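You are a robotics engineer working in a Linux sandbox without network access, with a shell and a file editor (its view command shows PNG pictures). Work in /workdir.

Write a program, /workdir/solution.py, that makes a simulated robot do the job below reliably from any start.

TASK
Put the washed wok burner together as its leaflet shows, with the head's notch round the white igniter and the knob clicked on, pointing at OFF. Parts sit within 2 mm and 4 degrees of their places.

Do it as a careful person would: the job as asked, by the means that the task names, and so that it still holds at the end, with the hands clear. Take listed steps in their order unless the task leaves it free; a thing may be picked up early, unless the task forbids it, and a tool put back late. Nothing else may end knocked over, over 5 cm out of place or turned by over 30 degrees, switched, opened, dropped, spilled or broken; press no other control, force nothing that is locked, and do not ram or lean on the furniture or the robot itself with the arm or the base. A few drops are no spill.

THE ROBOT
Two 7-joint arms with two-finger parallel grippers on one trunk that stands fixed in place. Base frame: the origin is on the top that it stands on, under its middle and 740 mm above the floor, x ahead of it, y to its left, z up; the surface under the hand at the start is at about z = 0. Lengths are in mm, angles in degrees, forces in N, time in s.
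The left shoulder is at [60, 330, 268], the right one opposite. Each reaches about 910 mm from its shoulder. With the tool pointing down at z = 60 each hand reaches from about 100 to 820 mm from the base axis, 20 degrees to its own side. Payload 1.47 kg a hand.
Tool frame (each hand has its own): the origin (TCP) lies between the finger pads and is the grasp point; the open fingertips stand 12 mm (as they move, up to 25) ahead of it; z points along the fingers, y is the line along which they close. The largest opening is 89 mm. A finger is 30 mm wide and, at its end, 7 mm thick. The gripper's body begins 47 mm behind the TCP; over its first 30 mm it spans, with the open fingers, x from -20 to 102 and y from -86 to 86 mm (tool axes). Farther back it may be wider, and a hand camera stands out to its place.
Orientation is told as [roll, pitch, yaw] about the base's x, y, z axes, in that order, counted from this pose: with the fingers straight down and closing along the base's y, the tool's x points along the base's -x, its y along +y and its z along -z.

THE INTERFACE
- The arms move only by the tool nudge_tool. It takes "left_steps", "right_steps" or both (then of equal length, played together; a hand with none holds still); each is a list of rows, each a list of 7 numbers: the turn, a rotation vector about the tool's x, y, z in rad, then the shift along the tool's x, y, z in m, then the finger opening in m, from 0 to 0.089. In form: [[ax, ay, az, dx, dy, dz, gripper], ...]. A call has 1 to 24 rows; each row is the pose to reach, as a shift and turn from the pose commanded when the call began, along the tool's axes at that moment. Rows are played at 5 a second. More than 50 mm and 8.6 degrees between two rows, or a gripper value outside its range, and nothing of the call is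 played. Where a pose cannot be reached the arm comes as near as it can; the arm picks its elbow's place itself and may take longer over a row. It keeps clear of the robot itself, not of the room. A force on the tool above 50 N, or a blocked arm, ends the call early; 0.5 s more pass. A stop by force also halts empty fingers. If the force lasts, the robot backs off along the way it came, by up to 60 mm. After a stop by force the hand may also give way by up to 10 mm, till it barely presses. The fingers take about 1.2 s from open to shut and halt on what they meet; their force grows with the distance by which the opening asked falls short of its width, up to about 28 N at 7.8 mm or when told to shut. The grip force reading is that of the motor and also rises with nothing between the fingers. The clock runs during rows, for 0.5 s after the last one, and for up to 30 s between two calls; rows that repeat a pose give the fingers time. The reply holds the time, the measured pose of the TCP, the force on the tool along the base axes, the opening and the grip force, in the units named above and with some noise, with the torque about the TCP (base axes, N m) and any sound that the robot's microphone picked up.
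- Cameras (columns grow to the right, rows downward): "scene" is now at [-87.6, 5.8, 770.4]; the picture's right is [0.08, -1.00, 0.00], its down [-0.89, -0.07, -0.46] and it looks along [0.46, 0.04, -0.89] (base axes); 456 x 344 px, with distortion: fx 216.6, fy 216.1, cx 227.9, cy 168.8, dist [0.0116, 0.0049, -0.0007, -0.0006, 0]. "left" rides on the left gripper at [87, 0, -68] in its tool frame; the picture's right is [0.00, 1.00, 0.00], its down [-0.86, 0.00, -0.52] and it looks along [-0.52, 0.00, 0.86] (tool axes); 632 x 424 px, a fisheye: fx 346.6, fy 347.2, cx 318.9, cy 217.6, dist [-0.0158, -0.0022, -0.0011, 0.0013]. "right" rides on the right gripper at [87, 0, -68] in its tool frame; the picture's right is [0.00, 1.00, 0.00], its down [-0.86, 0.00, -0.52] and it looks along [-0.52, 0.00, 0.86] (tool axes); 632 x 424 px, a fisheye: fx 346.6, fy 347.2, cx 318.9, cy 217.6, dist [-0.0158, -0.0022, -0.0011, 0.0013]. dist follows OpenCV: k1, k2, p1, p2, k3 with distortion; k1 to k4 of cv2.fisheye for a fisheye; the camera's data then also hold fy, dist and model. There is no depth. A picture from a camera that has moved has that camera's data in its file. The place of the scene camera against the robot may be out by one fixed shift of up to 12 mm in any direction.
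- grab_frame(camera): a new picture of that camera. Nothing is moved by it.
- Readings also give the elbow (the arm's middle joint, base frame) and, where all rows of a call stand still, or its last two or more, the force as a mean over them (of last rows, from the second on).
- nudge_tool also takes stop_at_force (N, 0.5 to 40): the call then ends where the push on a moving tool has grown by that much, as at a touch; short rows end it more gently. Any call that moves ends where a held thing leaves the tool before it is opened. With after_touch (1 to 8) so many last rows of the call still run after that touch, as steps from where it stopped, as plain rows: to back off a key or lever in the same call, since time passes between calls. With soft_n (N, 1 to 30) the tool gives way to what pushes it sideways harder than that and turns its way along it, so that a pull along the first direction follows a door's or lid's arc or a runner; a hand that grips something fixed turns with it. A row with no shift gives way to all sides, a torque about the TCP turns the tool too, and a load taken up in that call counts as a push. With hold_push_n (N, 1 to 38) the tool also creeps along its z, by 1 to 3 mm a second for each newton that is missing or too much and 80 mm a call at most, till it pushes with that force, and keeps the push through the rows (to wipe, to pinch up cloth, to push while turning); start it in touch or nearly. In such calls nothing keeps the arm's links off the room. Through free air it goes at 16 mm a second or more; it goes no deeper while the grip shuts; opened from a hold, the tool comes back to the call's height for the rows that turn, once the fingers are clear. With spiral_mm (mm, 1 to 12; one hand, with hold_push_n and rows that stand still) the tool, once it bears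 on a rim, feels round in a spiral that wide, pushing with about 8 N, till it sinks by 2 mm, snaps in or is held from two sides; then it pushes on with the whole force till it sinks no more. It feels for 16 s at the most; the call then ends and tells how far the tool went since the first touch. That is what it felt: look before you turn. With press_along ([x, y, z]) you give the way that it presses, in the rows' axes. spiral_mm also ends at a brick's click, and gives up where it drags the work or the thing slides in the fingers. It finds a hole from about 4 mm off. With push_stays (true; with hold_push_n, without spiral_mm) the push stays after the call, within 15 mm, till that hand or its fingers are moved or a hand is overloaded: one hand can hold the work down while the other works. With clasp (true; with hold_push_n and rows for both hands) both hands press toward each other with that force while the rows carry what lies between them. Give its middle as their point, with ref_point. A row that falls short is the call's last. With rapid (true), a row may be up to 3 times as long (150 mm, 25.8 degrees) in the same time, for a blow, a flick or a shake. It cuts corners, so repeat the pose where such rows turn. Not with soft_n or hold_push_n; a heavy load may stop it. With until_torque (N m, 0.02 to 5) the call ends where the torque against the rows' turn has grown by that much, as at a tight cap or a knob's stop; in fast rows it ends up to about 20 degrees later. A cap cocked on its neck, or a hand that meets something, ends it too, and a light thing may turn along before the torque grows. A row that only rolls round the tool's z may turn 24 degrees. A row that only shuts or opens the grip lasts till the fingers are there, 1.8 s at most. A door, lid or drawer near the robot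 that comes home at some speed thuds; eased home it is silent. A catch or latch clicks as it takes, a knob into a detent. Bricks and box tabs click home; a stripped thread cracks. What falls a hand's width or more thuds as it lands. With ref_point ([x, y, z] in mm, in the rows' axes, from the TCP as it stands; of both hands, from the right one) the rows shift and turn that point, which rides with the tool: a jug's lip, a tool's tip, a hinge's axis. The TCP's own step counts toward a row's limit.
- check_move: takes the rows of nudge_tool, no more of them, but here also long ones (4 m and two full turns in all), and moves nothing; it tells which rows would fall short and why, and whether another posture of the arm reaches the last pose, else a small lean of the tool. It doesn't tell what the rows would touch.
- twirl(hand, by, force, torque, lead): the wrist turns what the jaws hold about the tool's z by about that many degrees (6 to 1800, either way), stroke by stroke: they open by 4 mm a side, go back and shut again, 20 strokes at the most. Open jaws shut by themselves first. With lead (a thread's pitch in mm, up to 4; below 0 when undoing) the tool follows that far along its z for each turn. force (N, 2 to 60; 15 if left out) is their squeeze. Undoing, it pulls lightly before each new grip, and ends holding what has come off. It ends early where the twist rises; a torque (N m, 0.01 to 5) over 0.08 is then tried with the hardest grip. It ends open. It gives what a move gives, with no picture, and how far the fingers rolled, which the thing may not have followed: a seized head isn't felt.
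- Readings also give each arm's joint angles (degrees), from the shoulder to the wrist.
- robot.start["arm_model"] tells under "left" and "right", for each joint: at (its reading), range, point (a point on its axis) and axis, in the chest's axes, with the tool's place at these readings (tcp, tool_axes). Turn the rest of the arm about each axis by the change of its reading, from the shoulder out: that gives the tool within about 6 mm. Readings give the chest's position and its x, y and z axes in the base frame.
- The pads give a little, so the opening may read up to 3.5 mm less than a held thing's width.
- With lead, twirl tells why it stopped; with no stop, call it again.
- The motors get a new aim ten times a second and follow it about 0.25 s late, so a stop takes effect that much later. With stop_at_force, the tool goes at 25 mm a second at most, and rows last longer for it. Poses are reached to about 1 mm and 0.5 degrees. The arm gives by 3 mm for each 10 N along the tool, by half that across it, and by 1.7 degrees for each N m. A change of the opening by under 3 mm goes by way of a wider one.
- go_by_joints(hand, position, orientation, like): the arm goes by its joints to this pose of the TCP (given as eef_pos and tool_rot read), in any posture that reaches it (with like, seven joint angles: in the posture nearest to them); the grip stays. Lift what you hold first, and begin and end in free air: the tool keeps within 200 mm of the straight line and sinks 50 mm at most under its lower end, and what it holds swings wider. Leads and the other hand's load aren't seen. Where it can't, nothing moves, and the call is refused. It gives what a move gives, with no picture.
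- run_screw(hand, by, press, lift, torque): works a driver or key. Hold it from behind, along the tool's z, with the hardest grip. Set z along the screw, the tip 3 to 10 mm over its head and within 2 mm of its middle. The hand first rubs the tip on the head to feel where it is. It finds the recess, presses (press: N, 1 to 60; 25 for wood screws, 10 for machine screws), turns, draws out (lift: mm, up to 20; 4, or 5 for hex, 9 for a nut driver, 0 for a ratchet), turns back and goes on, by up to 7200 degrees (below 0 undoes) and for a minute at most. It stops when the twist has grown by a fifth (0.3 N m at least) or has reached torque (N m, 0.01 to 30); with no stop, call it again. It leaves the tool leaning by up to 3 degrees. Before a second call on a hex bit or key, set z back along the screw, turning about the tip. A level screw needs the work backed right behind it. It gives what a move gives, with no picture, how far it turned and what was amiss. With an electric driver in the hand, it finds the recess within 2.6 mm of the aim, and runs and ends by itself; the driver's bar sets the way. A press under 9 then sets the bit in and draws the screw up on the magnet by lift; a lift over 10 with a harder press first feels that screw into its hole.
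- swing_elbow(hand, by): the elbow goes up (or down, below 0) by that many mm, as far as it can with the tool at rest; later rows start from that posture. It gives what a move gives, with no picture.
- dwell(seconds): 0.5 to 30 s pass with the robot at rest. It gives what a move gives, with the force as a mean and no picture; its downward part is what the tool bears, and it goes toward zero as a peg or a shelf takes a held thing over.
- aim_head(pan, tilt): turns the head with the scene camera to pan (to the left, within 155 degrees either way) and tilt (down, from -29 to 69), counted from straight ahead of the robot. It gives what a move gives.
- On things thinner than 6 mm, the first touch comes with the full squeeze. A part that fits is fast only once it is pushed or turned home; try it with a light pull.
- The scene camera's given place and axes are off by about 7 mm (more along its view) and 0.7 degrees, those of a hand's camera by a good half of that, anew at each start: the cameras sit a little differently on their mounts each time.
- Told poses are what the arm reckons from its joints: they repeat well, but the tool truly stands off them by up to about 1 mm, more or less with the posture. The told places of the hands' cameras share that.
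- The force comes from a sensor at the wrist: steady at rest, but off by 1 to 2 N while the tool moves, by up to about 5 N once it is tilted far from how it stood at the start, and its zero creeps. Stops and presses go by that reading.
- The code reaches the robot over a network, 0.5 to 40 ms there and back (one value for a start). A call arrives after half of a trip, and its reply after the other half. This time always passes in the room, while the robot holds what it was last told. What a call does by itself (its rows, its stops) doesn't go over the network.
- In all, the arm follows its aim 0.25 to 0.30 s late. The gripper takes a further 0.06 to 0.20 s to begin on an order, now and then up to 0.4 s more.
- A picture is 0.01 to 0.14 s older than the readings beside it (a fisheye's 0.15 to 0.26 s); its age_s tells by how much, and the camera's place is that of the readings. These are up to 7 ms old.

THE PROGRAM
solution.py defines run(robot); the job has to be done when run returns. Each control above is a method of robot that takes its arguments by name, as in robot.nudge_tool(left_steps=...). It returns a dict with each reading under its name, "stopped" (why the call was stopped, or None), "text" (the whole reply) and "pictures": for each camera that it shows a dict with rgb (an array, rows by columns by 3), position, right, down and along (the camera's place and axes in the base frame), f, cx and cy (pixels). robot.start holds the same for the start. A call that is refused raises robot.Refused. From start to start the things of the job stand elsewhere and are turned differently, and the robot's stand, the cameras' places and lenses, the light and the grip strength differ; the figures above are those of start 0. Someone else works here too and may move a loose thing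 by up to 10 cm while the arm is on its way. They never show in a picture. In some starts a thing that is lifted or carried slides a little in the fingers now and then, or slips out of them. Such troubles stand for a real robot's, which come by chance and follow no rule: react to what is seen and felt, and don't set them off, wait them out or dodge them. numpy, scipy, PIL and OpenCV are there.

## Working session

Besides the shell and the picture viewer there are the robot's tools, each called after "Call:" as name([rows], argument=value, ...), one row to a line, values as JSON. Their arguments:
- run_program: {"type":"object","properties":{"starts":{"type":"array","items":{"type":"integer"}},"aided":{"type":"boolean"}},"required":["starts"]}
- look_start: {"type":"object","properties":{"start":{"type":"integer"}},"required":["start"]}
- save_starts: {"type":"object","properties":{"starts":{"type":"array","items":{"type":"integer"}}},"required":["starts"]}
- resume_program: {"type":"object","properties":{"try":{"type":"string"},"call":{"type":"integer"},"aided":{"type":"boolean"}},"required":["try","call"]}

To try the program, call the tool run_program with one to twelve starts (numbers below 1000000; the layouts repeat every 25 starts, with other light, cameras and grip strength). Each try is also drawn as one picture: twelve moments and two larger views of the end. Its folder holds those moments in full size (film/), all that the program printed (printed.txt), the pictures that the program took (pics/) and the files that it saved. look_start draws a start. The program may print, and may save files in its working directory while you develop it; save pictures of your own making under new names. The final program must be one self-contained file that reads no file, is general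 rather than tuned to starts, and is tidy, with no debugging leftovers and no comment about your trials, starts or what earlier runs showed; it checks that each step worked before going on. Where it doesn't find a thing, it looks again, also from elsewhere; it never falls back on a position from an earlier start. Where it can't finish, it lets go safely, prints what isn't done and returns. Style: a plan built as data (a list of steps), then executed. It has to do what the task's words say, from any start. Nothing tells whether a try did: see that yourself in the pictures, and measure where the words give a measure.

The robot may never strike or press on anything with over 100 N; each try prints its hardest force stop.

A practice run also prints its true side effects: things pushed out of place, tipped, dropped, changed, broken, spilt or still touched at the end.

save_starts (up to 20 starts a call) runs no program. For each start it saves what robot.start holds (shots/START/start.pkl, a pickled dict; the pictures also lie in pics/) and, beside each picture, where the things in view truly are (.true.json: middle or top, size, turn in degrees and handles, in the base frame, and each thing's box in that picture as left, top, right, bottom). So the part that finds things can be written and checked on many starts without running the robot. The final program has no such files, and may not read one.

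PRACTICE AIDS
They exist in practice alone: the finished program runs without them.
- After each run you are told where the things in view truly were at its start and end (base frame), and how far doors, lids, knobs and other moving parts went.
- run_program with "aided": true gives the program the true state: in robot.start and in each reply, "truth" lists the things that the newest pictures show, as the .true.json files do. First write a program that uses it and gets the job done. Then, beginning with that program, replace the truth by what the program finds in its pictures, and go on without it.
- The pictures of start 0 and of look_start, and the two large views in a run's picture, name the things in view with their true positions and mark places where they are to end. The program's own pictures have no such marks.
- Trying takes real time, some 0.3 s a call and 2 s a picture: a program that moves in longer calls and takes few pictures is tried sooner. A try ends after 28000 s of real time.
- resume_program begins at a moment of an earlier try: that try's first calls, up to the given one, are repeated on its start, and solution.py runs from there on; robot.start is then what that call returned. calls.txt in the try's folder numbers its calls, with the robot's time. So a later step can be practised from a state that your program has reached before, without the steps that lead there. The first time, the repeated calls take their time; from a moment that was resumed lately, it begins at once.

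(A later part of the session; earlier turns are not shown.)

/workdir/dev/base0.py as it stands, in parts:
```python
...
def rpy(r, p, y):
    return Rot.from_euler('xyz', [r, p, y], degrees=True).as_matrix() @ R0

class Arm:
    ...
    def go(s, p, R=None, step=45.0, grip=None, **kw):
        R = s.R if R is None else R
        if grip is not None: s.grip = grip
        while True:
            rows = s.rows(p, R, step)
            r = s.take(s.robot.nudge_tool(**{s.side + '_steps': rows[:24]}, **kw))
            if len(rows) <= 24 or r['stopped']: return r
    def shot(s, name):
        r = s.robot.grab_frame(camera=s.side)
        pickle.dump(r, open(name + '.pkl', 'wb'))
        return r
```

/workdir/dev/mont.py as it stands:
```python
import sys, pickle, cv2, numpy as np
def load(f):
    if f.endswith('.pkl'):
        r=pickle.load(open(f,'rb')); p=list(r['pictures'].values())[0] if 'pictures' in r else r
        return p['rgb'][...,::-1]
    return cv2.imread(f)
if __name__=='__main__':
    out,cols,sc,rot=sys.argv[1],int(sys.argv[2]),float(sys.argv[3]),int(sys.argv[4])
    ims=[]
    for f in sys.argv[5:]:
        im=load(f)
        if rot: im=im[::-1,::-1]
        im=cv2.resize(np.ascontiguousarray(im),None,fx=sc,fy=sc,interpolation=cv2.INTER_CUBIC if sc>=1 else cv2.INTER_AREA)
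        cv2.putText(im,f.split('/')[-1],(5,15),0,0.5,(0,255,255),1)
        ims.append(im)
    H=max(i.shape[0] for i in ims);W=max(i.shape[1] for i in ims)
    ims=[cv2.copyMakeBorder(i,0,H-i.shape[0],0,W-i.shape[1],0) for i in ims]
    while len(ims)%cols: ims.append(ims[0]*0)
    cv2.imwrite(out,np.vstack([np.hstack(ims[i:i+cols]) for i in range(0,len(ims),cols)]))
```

View /workdir/pics/a.png

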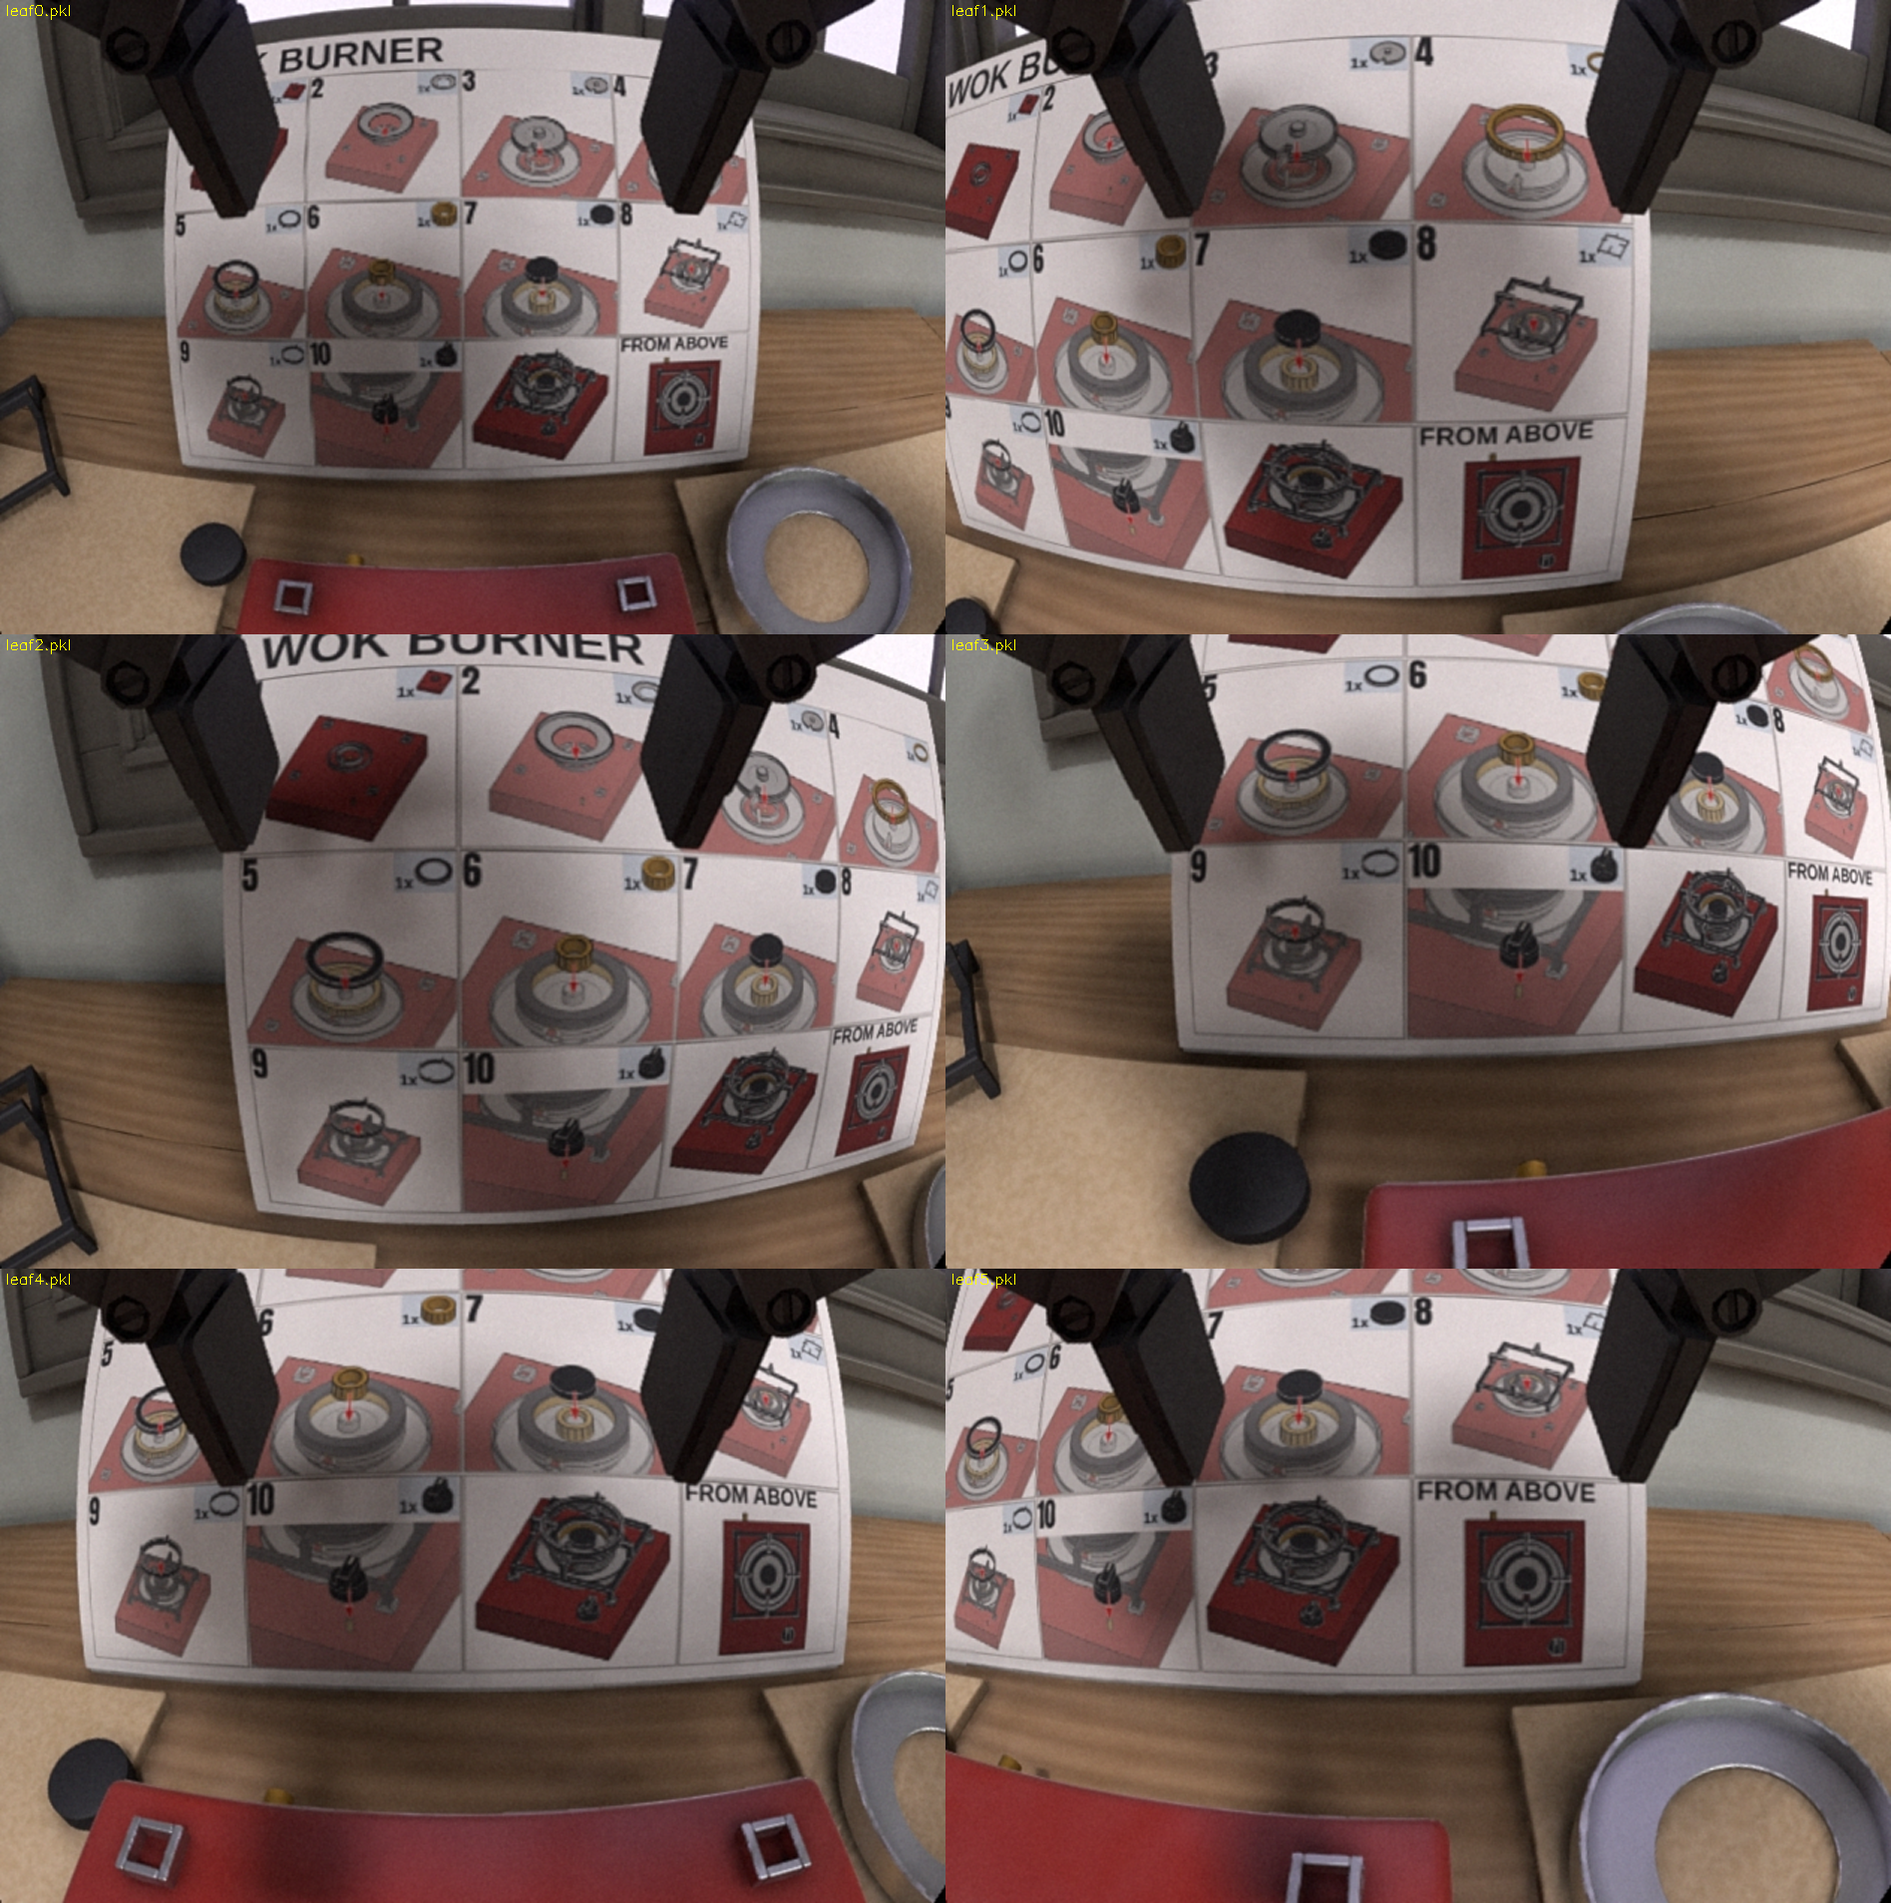

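View /workdir/pics/b.png

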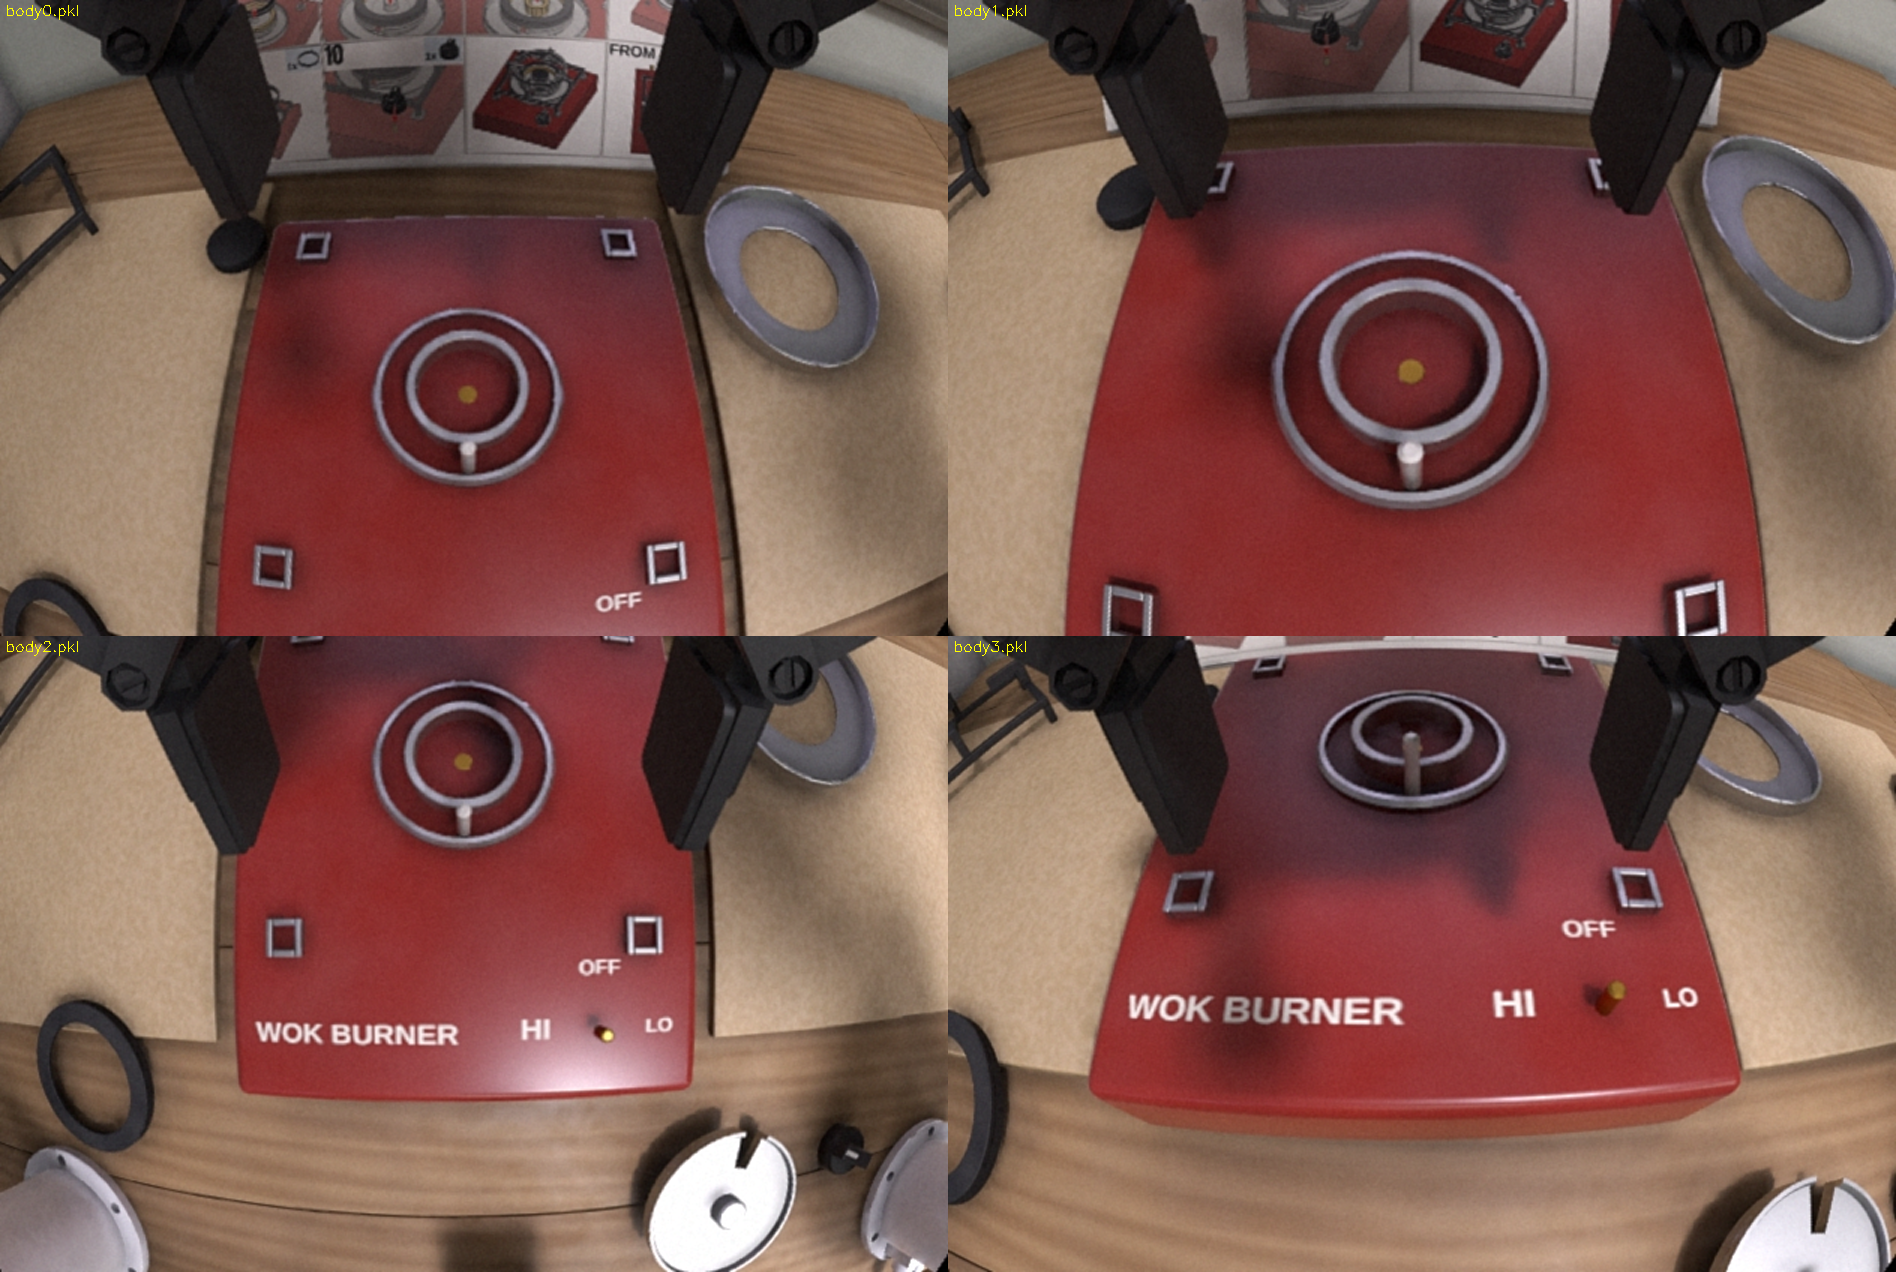

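```bash
cd /workdir; cat >> dev/base0.py <<'E'

CAM = np.array([87.0, 0, -68]); ALONG = np.array([-0.5165, 0, 0.8563])
def view_pose(target, yaw, pitch, dist, up=0.0):
    R = rpy(0, pitch, yaw)
    a = Rot.from_rotvec([0, np.radians(up), 0]).as_matrix() @ ALONG
    return np.array(target, float) - R @ (a * dist + CAM), R
def lowest(p, R):
    pts = np.array([[x, y, 14] for x in (-15, 15) for y in (-55, 55)] + [[x, y, z] for x in (-20, 105) for y in (-86, 86) for z in (-47, -90)])
    return (pts @ R.T + p)[:, 2].min()
def orbit(robot, A, name, c, views, zmin=75):
    for i, (yaw, pitch, dist) in enumerate(views):
        while True:
            p, R = view_pose(c, yaw, pitch, dist, 8)
            if lowest(p, R) > zmin: break
            dist += 5
        mid = A.p.copy(); mid[2] = max(A.p[2], p[2], 170)
        A.go(mid)
        q = p.copy(); q[2] = mid[2]
        rows = A.rows(q, R, 400, 80)
        A.go(q, R)
        if np.linalg.norm(A.p - q) > 8:
            print(name, i, 'short', A.p, q, A.r['stopped']); continue
        A.go(p, R)
        robot.dwell(seconds=0.5)
        A.shot('%s_%d' % (name, i))
        print(name, i, dist, np.round(A.p - p, 1), A.r[A.side + '_joint angles'])
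    mid = A.p.copy(); mid[2] = 220
    A.go(mid)
E
cat dev/base0.py > solution.py; cat >> solution.py <<'E'

def run(robot):
    L, Rr = Arm(robot, 'left'), Arm(robot, 'right')
    T = {t['name']: t for t in robot.start['truth']}
    c = lambda n: T[n]['centre']
    L.go([330, 400, 330], rpy(0, 0, 0))
    r = robot.check_move(right_steps=Rr.rows([120, -300, 40], rpy(0, 0, 0), 400, 80))
    print({k: v for k, v in r.items() if k != 'truth'})
    orbit(robot, Rr, 'pan', c('drip pan'), [(0, 30, 170), (0, 0, 170), (0, -30, 170), (0, -50, 170)])
    orbit(robot, Rr, 'wok', c('iron wok ring'), [(0, 30, 170), (0, 0, 170), (0, -30, 170), (0, -45, 170)])
    orbit(robot, Rr, 'head', c('burner head'), [(0, 30, 130), (0, 0, 130), (90, 0, 130), (90, -30, 130)])
    orbit(robot, Rr, 'knob', c('gas knob'), [(0, 30, 110), (0, 0, 110), (-60, 0, 110), (-90, -30, 110)])
    Rr.go([330, -300, 330], rpy(0, 0, 0))
    orbit(robot, L, 'cap', c('small black burner cap'), [(0, 30, 110), (0, 0, 110)])
    orbit(robot, L, 'crown', c('small brass flame crown'), [(0, 30, 110), (0, 0, 110), (0, -30, 110), (0, -45, 110)])
    orbit(robot, L, 'grate', c('square iron grate'), [(0, 30, 200), (0, 0, 200), (0, -30, 200), (30, -40, 200)], 90)
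E
```

```text
(no output)
```

Call:
run_program(starts=[1], aided=true)

```text
start 1: the program ran to its end; ended at 124 s after 125 calls; force stops 0; side effects: none; picture: runs/004_start1/film.png
truly, at the start (base frame, mm): wok burner body middle [343.0, 94.0, 44.0], turned -90.0 degrees; drip pan middle [425.0, -137.0, 17.0], turned -88.0 degrees; burner head middle [259.0, -132.0, 26.0], turned 2.0 degrees; large brass flame ring middle [210.0, 533.0, 16.0], turned -19.0 degrees; black ring cover middle [175.0, 367.0, 11.0], turned 93.0 degrees; small brass flame crown middle [468.0, 364.0, 17.0], turned 165.0 degrees; small black burner cap middle [299.0, 312.0, 14.0], turned -7.0 degrees; square iron grate middle [504.0, 520.0, 32.0], turned 165.0 degrees; iron wok ring middle [452.0, -393.0, 24.0], turned -58.0 degrees; gas knob middle [263.0, -219.0, 23.0], turned -152.0 degrees; burner board middle [358.0, -227.0, 5.0], turned -88.0 degrees; wok burner leaflet middle [642.0, 90.0, 133.0], turned -90.0 degrees; grate board middle [366.0, 432.0, 5.0], turned -91.0 degrees
truly, at the end (base frame, mm): wok burner body middle [343.0, 94.0, 44.0], turned -90.0 degrees; drip pan middle [400.0, -197.0, 17.0], turned -89.0 degrees; burner head middle [259.0, -132.0, 26.0], turned 2.0 degrees; large brass flame ring middle [210.0, 533.0, 16.0], turned -19.0 degrees; black ring cover middle [175.0, 367.0, 11.0], turned 93.0 degrees; small brass flame crown middle [468.0, 364.0, 17.0], turned 165.0 degrees; small black burner cap middle [299.0, 312.0, 14.0], turned -7.0 degrees; square iron grate middle [504.0, 520.0, 32.0], turned 165.0 degrees; iron wok ring middle [452.0, -393.0, 24.0], turned -58.0 degrees; gas knob middle [263.0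, -219.0, 23.0], turned -152.0 degrees; grate board middle [366.0, 432.0, 5.0], turned -91.0 degrees; burner board middle [358.0, -227.0, 5.0], turned -88.0 degrees
 from here)', 'right hand would fall short': 'row 2 (row 2: joint 2, 4 at its end (1 is at the shoulder); short by 98.0 mm and 0.0 degrees; no clear posture reaches the last pose from here)', 'pictures': {}}
pan 0 185 [-0.6 -1.5 -0.6] [26.1, 31.5, -8.1, 95.5, 13.0, 82.6, -166.6]
pan 1 170 [0.4 0.1 0.6] [31.6, 3.4, -5.0, 135.0, 0.6, 41.5, -154.0]
pan 2 170 [0.6 0.6 0.2] [8.5, -11.5, 19.9, 158.8, -62.9, 11.4, -91.2]
pan 3 295 [-0.9  1.   0.5] [80.1, -39.6, -3.3, 178.2, -69.3, 55.2, -52.7]
wok 0 175 [ 0.1 -0.2 -0.3] [122.9, -61.9, -105.4, 92.4, -47.9, 102.2, -152.6]
wok 1 170 [-0.1  0.3  0.3] [86.3, -55.7, -85.4, 132.2, -60.4, 71.0, -145.3]
wok 2 170 [-0.6  0.   0. ] [53.4, -68.5, -80.9, 162.3, -96.8, 49.2, -133.5]
wok 3 215 [ 4.3  0.  48.8] [15.9, -80.8, -72.4, 181.0, -90.7, 39.2, -153.5]
head 0 175 [0.1 0.6 0.1] [81.3, 10.6, -54.3, 132.2, 22.5, 71.6, -167.2]
head 1 145 [-0.7 -0.7  0.2] [74.4, -22.4, -36.5, 160.4, -21.0, 40.1, -123.5]
head 2 145 [-0.1 -0.2 -0.5] [122.8, -64.0, -74.9, 154.8, -65.1, 73.1, -172.9]
head 3 short [ 258.5 -123.8  170.8] [ 259.         -134.60904203  170.        ] None
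knob 0 180 [0.  1.2 0.5] [112.5, -74.1, -84.8, 133.9, -47.6, 95.3, -114.5]
knob 1 150 [-0.8 -0.3  0.6] [92.6, -76.9, -70.3, 162.6, -67.1, 83.5, -103.9]
knob 2 150 [-1.1  0.2 -0.4] [77.1, -67.0, -63.5, 168.1, -59.2, 72.8, -54.6]
knob 3 145 [-0.8 -0.7  0.5] [92.9, -20.2, -45.8, 155.4, -34.4, 69.8, -16.8]
cap 0 185 [ 0.1 -1.  -0.5] [104.6, -29.1, -98.8, 132.9, -23.3, 76.2, -155.1]
cap 1 160 [-0.5  0.6  0.1] [54.9, -45.8, -57.7, 164.5, -47.1, 55.6, -141.3]
crown 0 185 [-0.3  0.5 -0.8] [133.6, -52.5, -119.0, 89.0, -36.6, 96.1, -157.9]
crown 1 155 [-1.   0.3 -0.3] [98.0, -31.5, -100.2, 131.9, -41.8, 50.6, -154.0]
crown 2 155 [-0.5  0.5 -0.3] [58.7, -13.5, -81.0, 154.5, -95.7, 0.8, -109.6]
crown 3 short [373.4 365.1 169.8] [364.20077867 364.         170.        ] None
grate 0 200 [ 0.   0.2 -0.5] [129.8, -71.9, -100.5, 60.4, -64.0, 120.0, -170.0]
grate 1 short [531.8 518.  169.2] [512.54009377 520.         170.        ] stopped in row 4 (left hand): the arm was blocked; the commanded pose is now the measured one
grate 2 short [532.1 514.4 170.2] [453.41099276 520.         170.        ] stopped in row 2 (left hand): the arm was blocked; the commanded pose is now the measured one
grate 3 short [528.9 509.3 170.2] [445.10861193 485.99904124 170.2       ] stopped in row 2 (left hand): the arm was blocked (forearm on something outside); the commanded pose is now the measured one
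```

```bash
cd /workdir; R=runs/004_start1; head -c 1500 $R/printed.txt; python3 dev/mont.py pics/a.png 3 1 1 $R/pan_*.pkl $R/wok_*.pkl $R/grate_*.pkl;  python3 dev/mont.py pics/b.png 3 1 1 $R/head_*.pkl $R/knob_*.pkl $R/cap_*.pkl $R/crown_*.pkl
```

```text
{'stopped': None, 'text': 'right hand would fall short: row 2 (row 2: joint 2, 4 at its end (1 is at the shoulder); short by 98.0 mm and 0.0 degrees; no clear posture reaches the last pose from here)', 'right hand would fall short': 'row 2 (row 2: joint 2, 4 at its end (1 is at the shoulder); short by 98.0 mm and 0.0 degrees; no clear posture reaches the last pose from here)', 'pictures': {}}
pan 0 185 [-0.6 -1.5 -0.6] [26.1, 31.5, -8.1, 95.5, 13.0, 82.6, -166.6]
pan 1 170 [0.4 0.1 0.6] [31.6, 3.4, -5.0, 135.0, 0.6, 41.5, -154.0]
pan 2 170 [0.6 0.6 0.2] [8.5, -11.5, 19.9, 158.8, -62.9, 11.4, -91.2]
pan 3 295 [-0.9  1.   0.5] [80.1, -39.6, -3.3, 178.2, -69.3, 55.2, -52.7]
wok 0 175 [ 0.1 -0.2 -0.3] [122.9, -61.9, -105.4, 92.4, -47.9, 102.2, -152.6]
wok 1 170 [-0.1  0.3  0.3] [86.3, -55.7, -85.4, 132.2, -60.4, 71.0, -145.3]
wok 2 170 [-0.6  0.   0. ] [53.4, -68.5, -80.9, 162.3, -96.8, 49.2, -133.5]
wok 3 215 [ 4.3  0.  48.8] [15.9, -80.8, -72.4, 181.0, -90.7, 39.2, -153.5]
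head 0 175 [0.1 0.6 0.1] [81.3, 10.6, -54.3, 132.2, 22.5, 71.6, -167.2]
head 1 145 [-0.7 -0.7  0.2] [74.4, -22.4, -36.5, 160.4, -21.0, 40.1, -123.5]
head 2 145 [-0.1 -0.2 -0.5] [122.8, -64.0, -74.9, 154.8, -65.1, 73.1, -172.9]
head 3 short [ 258.5 -123.8  170.8] [ 259.         -134.60904203  170.        ] None
knob 0 180 [0.  1.2 0.5] [112.5, -74.1, -84.8, 133.9, -47.6, 95.3, -114.5]
knob 1 150 [-0.8 -0.3  0.6] [92.6, -76.9, -70.3, 162.6, -67.1, 83.5, -103.9]
knob 2 150 [-1.1  0.2 -0.4] [77.1, -67.0, -63.5, 1
```

View /workdir/pics/a.png

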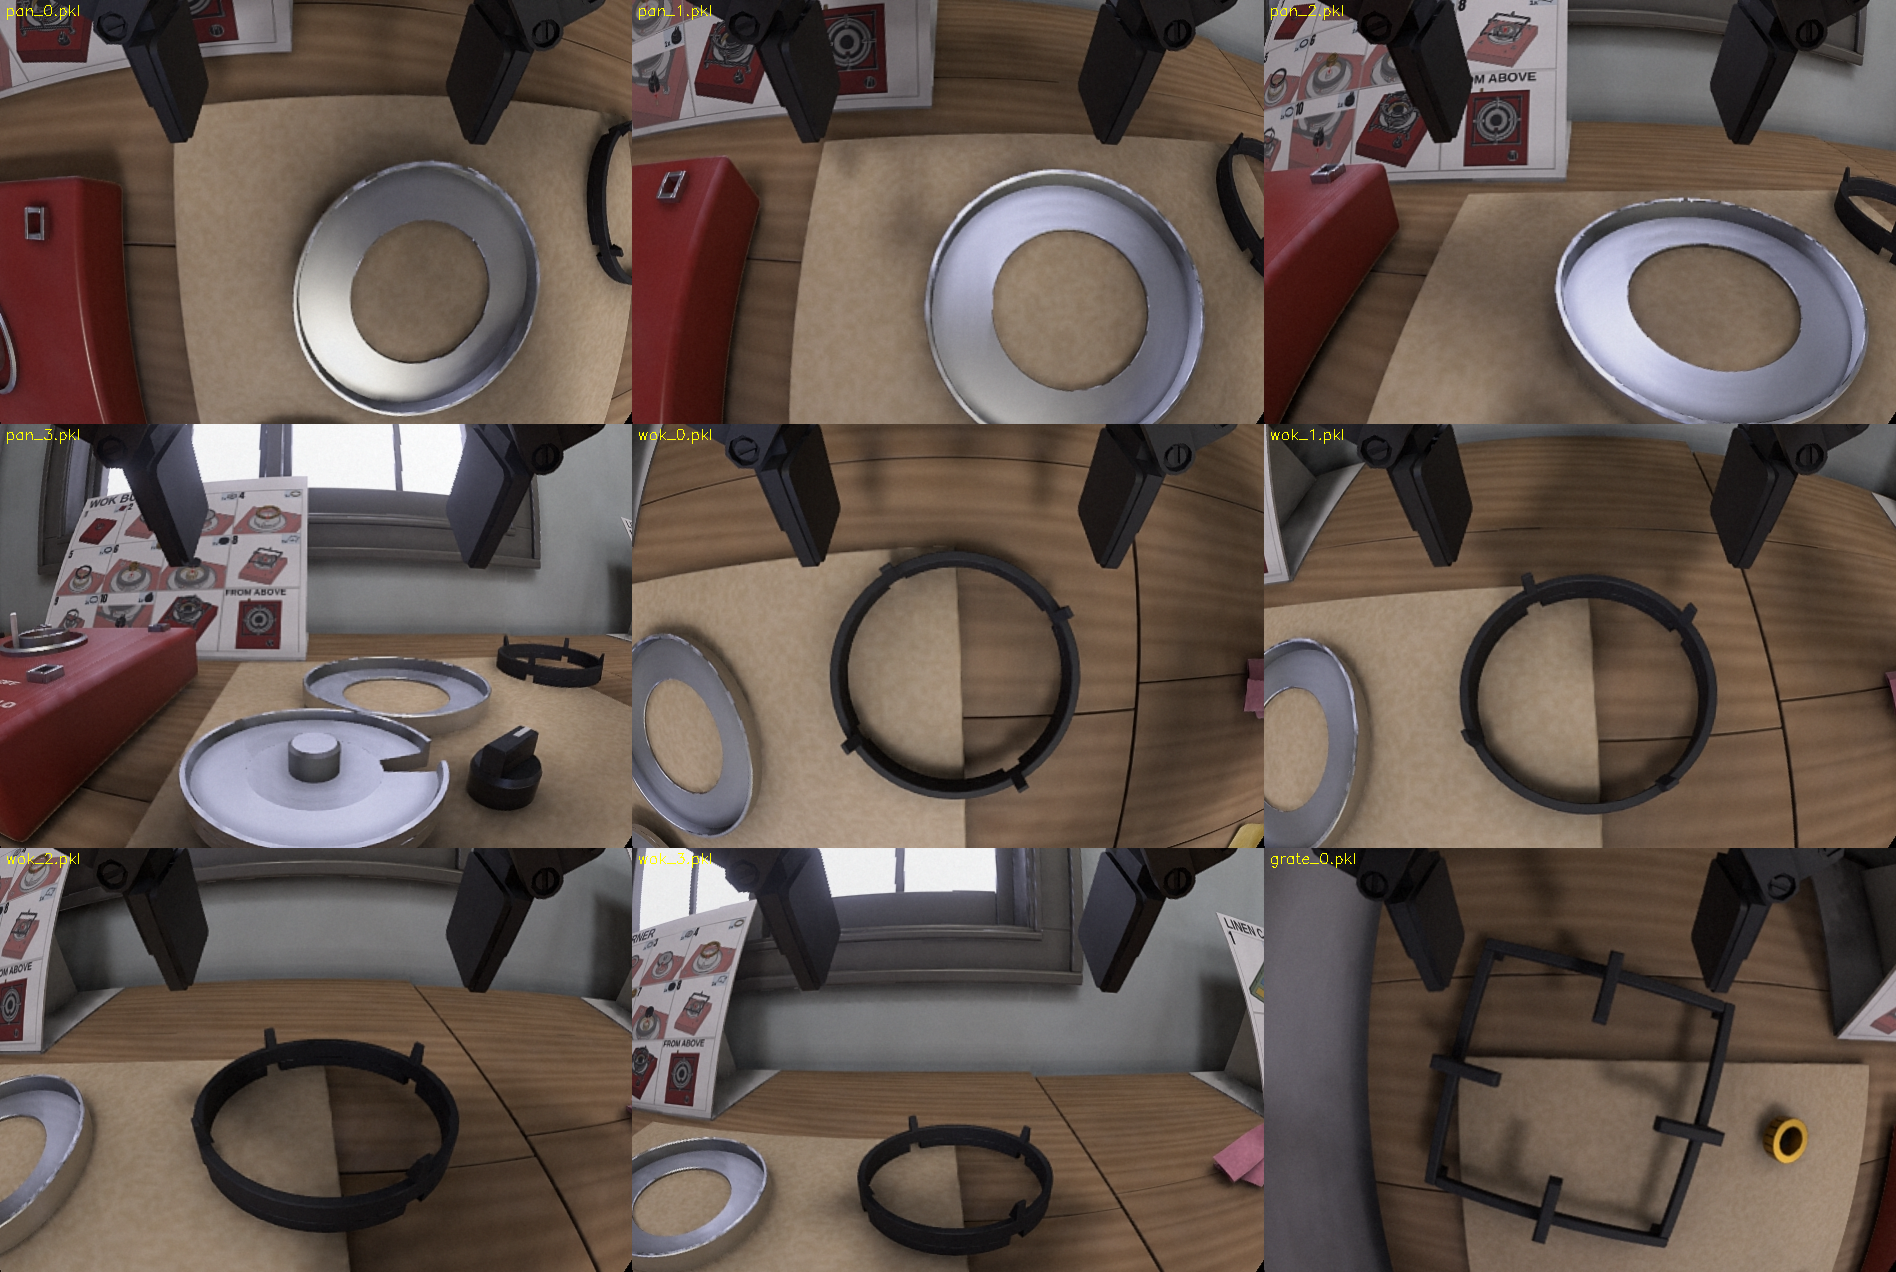

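View /workdir/pics/b.png

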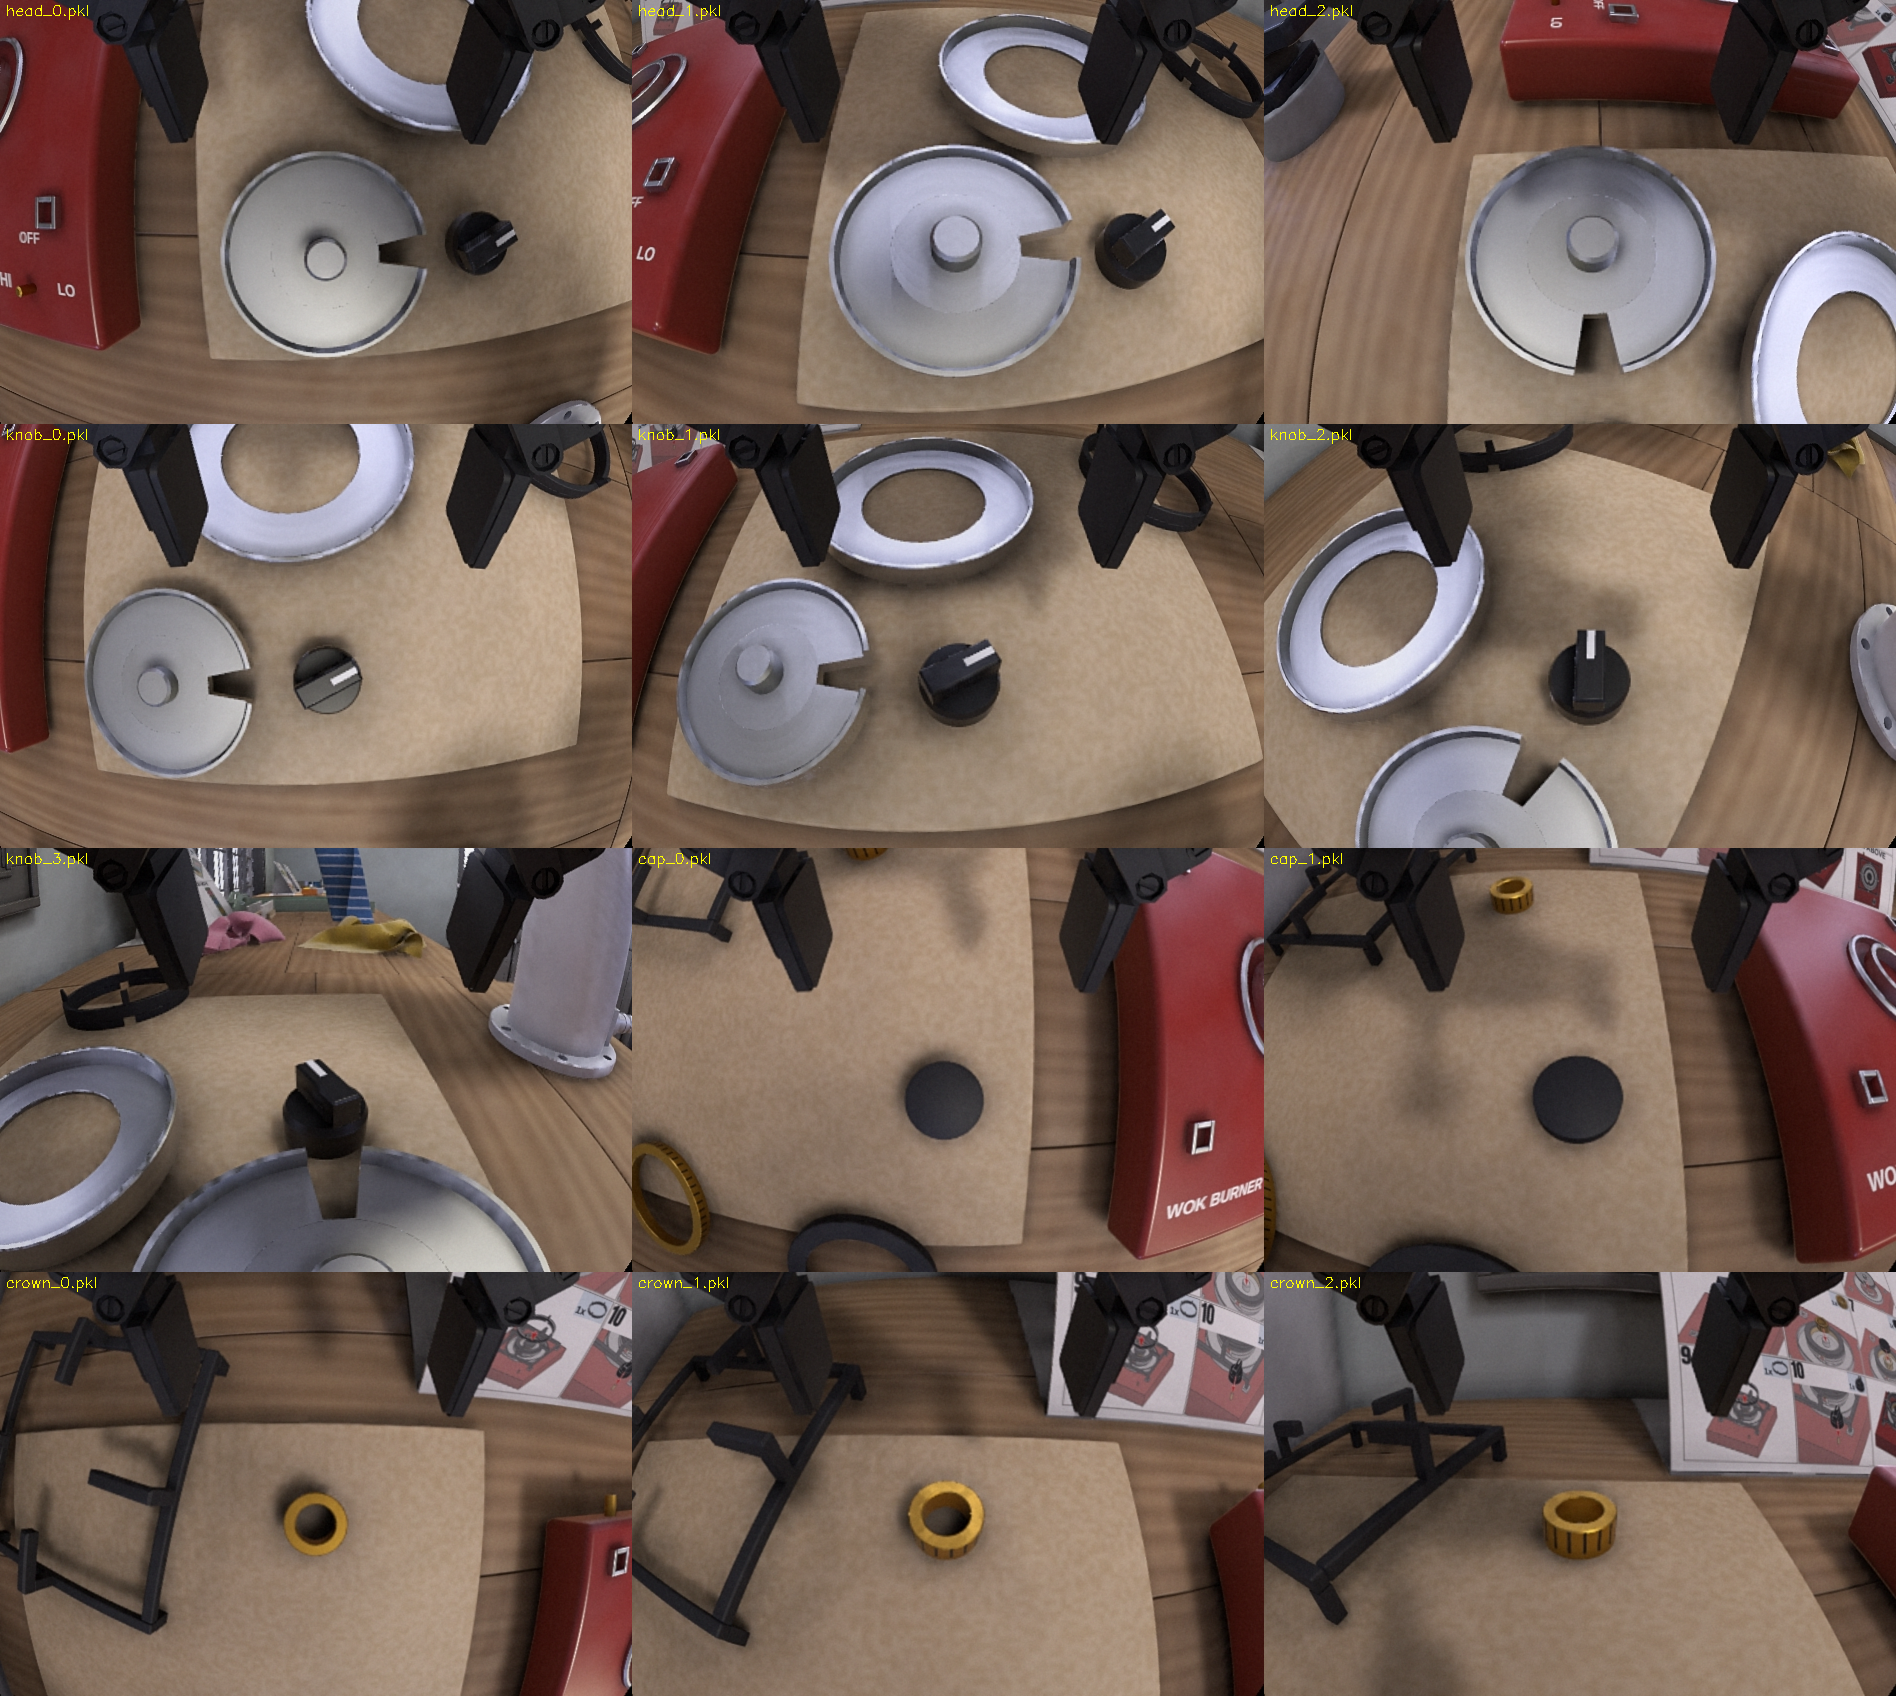

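View /workdir/runs/004_start1/film.png

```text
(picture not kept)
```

```bash
cd /workdir; cat > dev/kin_test.py <<'E'
import pickle, numpy as np
from scipy.spatial.transform import Rotation as Rot
np.set_printoptions(precision=2, suppress=True, linewidth=150)
def zero(m):
    at=np.radians(m['at']); P=np.array(m['point']); A=np.array(m['axis']); A/=np.linalg.norm(A,axis=1)[:,None]
    tcp=np.array(m['tcp']); T=np.array(m['tool_axes']).T
    for i in range(7):
        R=Rot.from_rotvec(-at[i]*A[i]).as_matrix()
        P[i+1:]=(P[i+1:]-P[i])@R.T+P[i]; A[i+1:]=A[i+1:]@R.T; tcp=R@(tcp-P[i])+P[i]; T=R@T
    return P,A,tcp,T
for i in (0,4,9):
    s=pickle.load(open(f'shots/{i}/start.pkl','rb'))
    for side in ('left','right'):
        P,A,tcp,T=zero(s['arm_model'][side]); print(i,side); print(np.hstack([P,A])); print(tcp,T.ravel())
        if i: break
E
python3 dev/kin_test.py
```

```text
0 left
[[ 60.   330.     0.     0.     0.    -1.  ]
 [ 60.   330.     0.    -0.     1.     0.  ]
 [ 60.01 330.02 293.06  -0.     0.    -1.  ]
 [112.49 329.97 293.04   0.     1.    -0.  ]
 [ 35.06 329.99 635.59  -0.    -0.    -1.  ]
 [ 35.06 329.99 635.59  -0.     1.    -0.  ]
 [-40.89 330.03 732.54  -0.    -0.    -1.  ]]
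[-40.81 330.04 882.34] [-1.  0.  0. -0. -1.  0.  0.  0.  1.]
0 right
[[  60.   -330.      0.      0.      0.      1.  ]
 [  60.   -330.      0.     -0.      1.      0.  ]
 [  59.99 -330.    293.     -0.     -0.      1.  ]
 [ 112.53 -330.02  293.05    0.      1.     -0.  ]
 [  35.07 -329.97  635.51    0.      0.      1.  ]
 [  35.07 -329.97  635.51   -0.      1.     -0.  ]
 [ -40.94 -330.    732.5     0.      0.      1.  ]]
[ -40.94 -330.    882.3 ] [-1.  0.  0. -0. -1.  0.  0.  0.  1.]
4 left
[[ 60.   330.     0.     0.     0.    -1.  ]
 [ 60.   330.     0.    -0.     1.     0.  ]
 [ 60.06 330.02 293.05  -0.    -0.    -1.  ]
 [112.51 330.01 293.09  -0.     1.     0.  ]
 [ 35.04 330.04 635.6   -0.     0.    -1.  ]
 [ 35.04 330.04 635.6   -0.     1.     0.  ]
 [-41.04 329.96 732.61  -0.     0.    -1.  ]]
[-41.08 330.03 882.42] [-1.  0.  0. -0. -1. -0.  0. -0.  1.]
9 left
[[ 60.   330.     0.     0.     0.    -1.  ]
 [ 60.   330.     0.    -0.     1.     0.  ]
 [ 60.05 329.95 293.03  -0.    -0.    -1.  ]
 [112.6  330.   293.06  -0.     1.    -0.  ]
 [ 35.18 329.99 635.55   0.     0.    -1.  ]
 [ 35.18 329.99 635.55  -0.     1.    -0.  ]
 [-40.81 330.09 732.49   0.    -0.    -1.  ]]
[-40.83 330.18 882.29] [-1.  0. -0. -0. -1.  0. -0.  0.  1.]
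```

```bash
cd /workdir; cat > dev/camlib.py <<'E'
import numpy as np, cv2, pickle
def pic(f,cam=None):
    r=pickle.load(open(f,'rb')); ps=r['pictures']; return ps[cam] if cam else list(ps.values())[0]
def axes(p):
    M=np.array([p['right'],p['down'],p['along']],float).T
    u,_,v=np.linalg.svd(M); return u@v
def proj(p,X):
    Y=(np.asarray(X,float)-p['position'])@axes(p)
    k=p['dist']
    if p['model']=='fisheye':
        r=np.hypot(Y[...,0],Y[...,1])+1e-9; t=np.arctan2(r,Y[...,2]); t2=t*t
        s=t*(1+t2*(k[0]+t2*(k[1]+t2*(k[2]+t2*k[3]))))/r
        return np.stack([p['cx']+p['f']*s*Y[...,0],p['cy']+p['fy']*s*Y[...,1]],-1)
    z=np.maximum(Y[...,2],1e-3);x=Y[...,0]/z;y=Y[...,1]/z;r2=x*x+y*y;s=1+r2*(k[0]+r2*(k[1]+r2*k[4]))
    return np.stack([p['cx']+p['f']*(x*s+2*k[2]*x*y+k[3]*(r2+2*x*x)),p['cy']+p['fy']*(y*s+k[2]*(r2+2*y*y)+2*k[3]*x*y)],-1)
def ortho(p,x0,x1,y0,y1,z,res):
    xs=np.arange(x1,x0,-res); ys=np.arange(y1,y0,-res)
    X,Y=np.meshgrid(xs,ys,indexing='ij')
    uv=proj(p,np.stack([X,Y,X*0+z],-1)).astype(np.float32)
    return cv2.remap(np.ascontiguousarray(p['rgb'][...,::-1]),uv[...,0],uv[...,1],cv2.INTER_CUBIC)
def grid(im,x1,y1,res,step):
    for x in np.arange(np.floor(x1/step)*step,x1-im.shape[0]*res,-step):
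        r=int(round((x1-x)/res)); cv2.line(im,(0,r),(12,r),(0,255,255)); cv2.putText(im,'%g'%x,(14,r+4),0,.4,(0,255,255))
    for y in np.arange(np.floor(y1/step)*step,y1-im.shape[1]*res,-step):
        c=int(round((y1-y)/res)); cv2.line(im,(c,0),(c,12),(0,255,255)); cv2.putText(im,'%g'%y,(c-12,24),0,.4,(0,255,255))
    return im
E
python3 - <<'E'
import sys; sys.path.insert(0,'dev')
from camlib import *
ims=[]
for f,c in (('shots/1/start.pkl','scene'),('shots/14/start.pkl','scene'),('runs/004_start1/grate_0.pkl',None),('shots/5/start.pkl','left')):
    p=pic(f,c); ims.append(grid(ortho(p,-200,900,-900,900,0,2),900,900,2,100))
cv2.imwrite('pics/a.png',np.vstack([np.hstack(ims[:2]),np.hstack(ims[2:])]))
E
```

```text
(no output)
```

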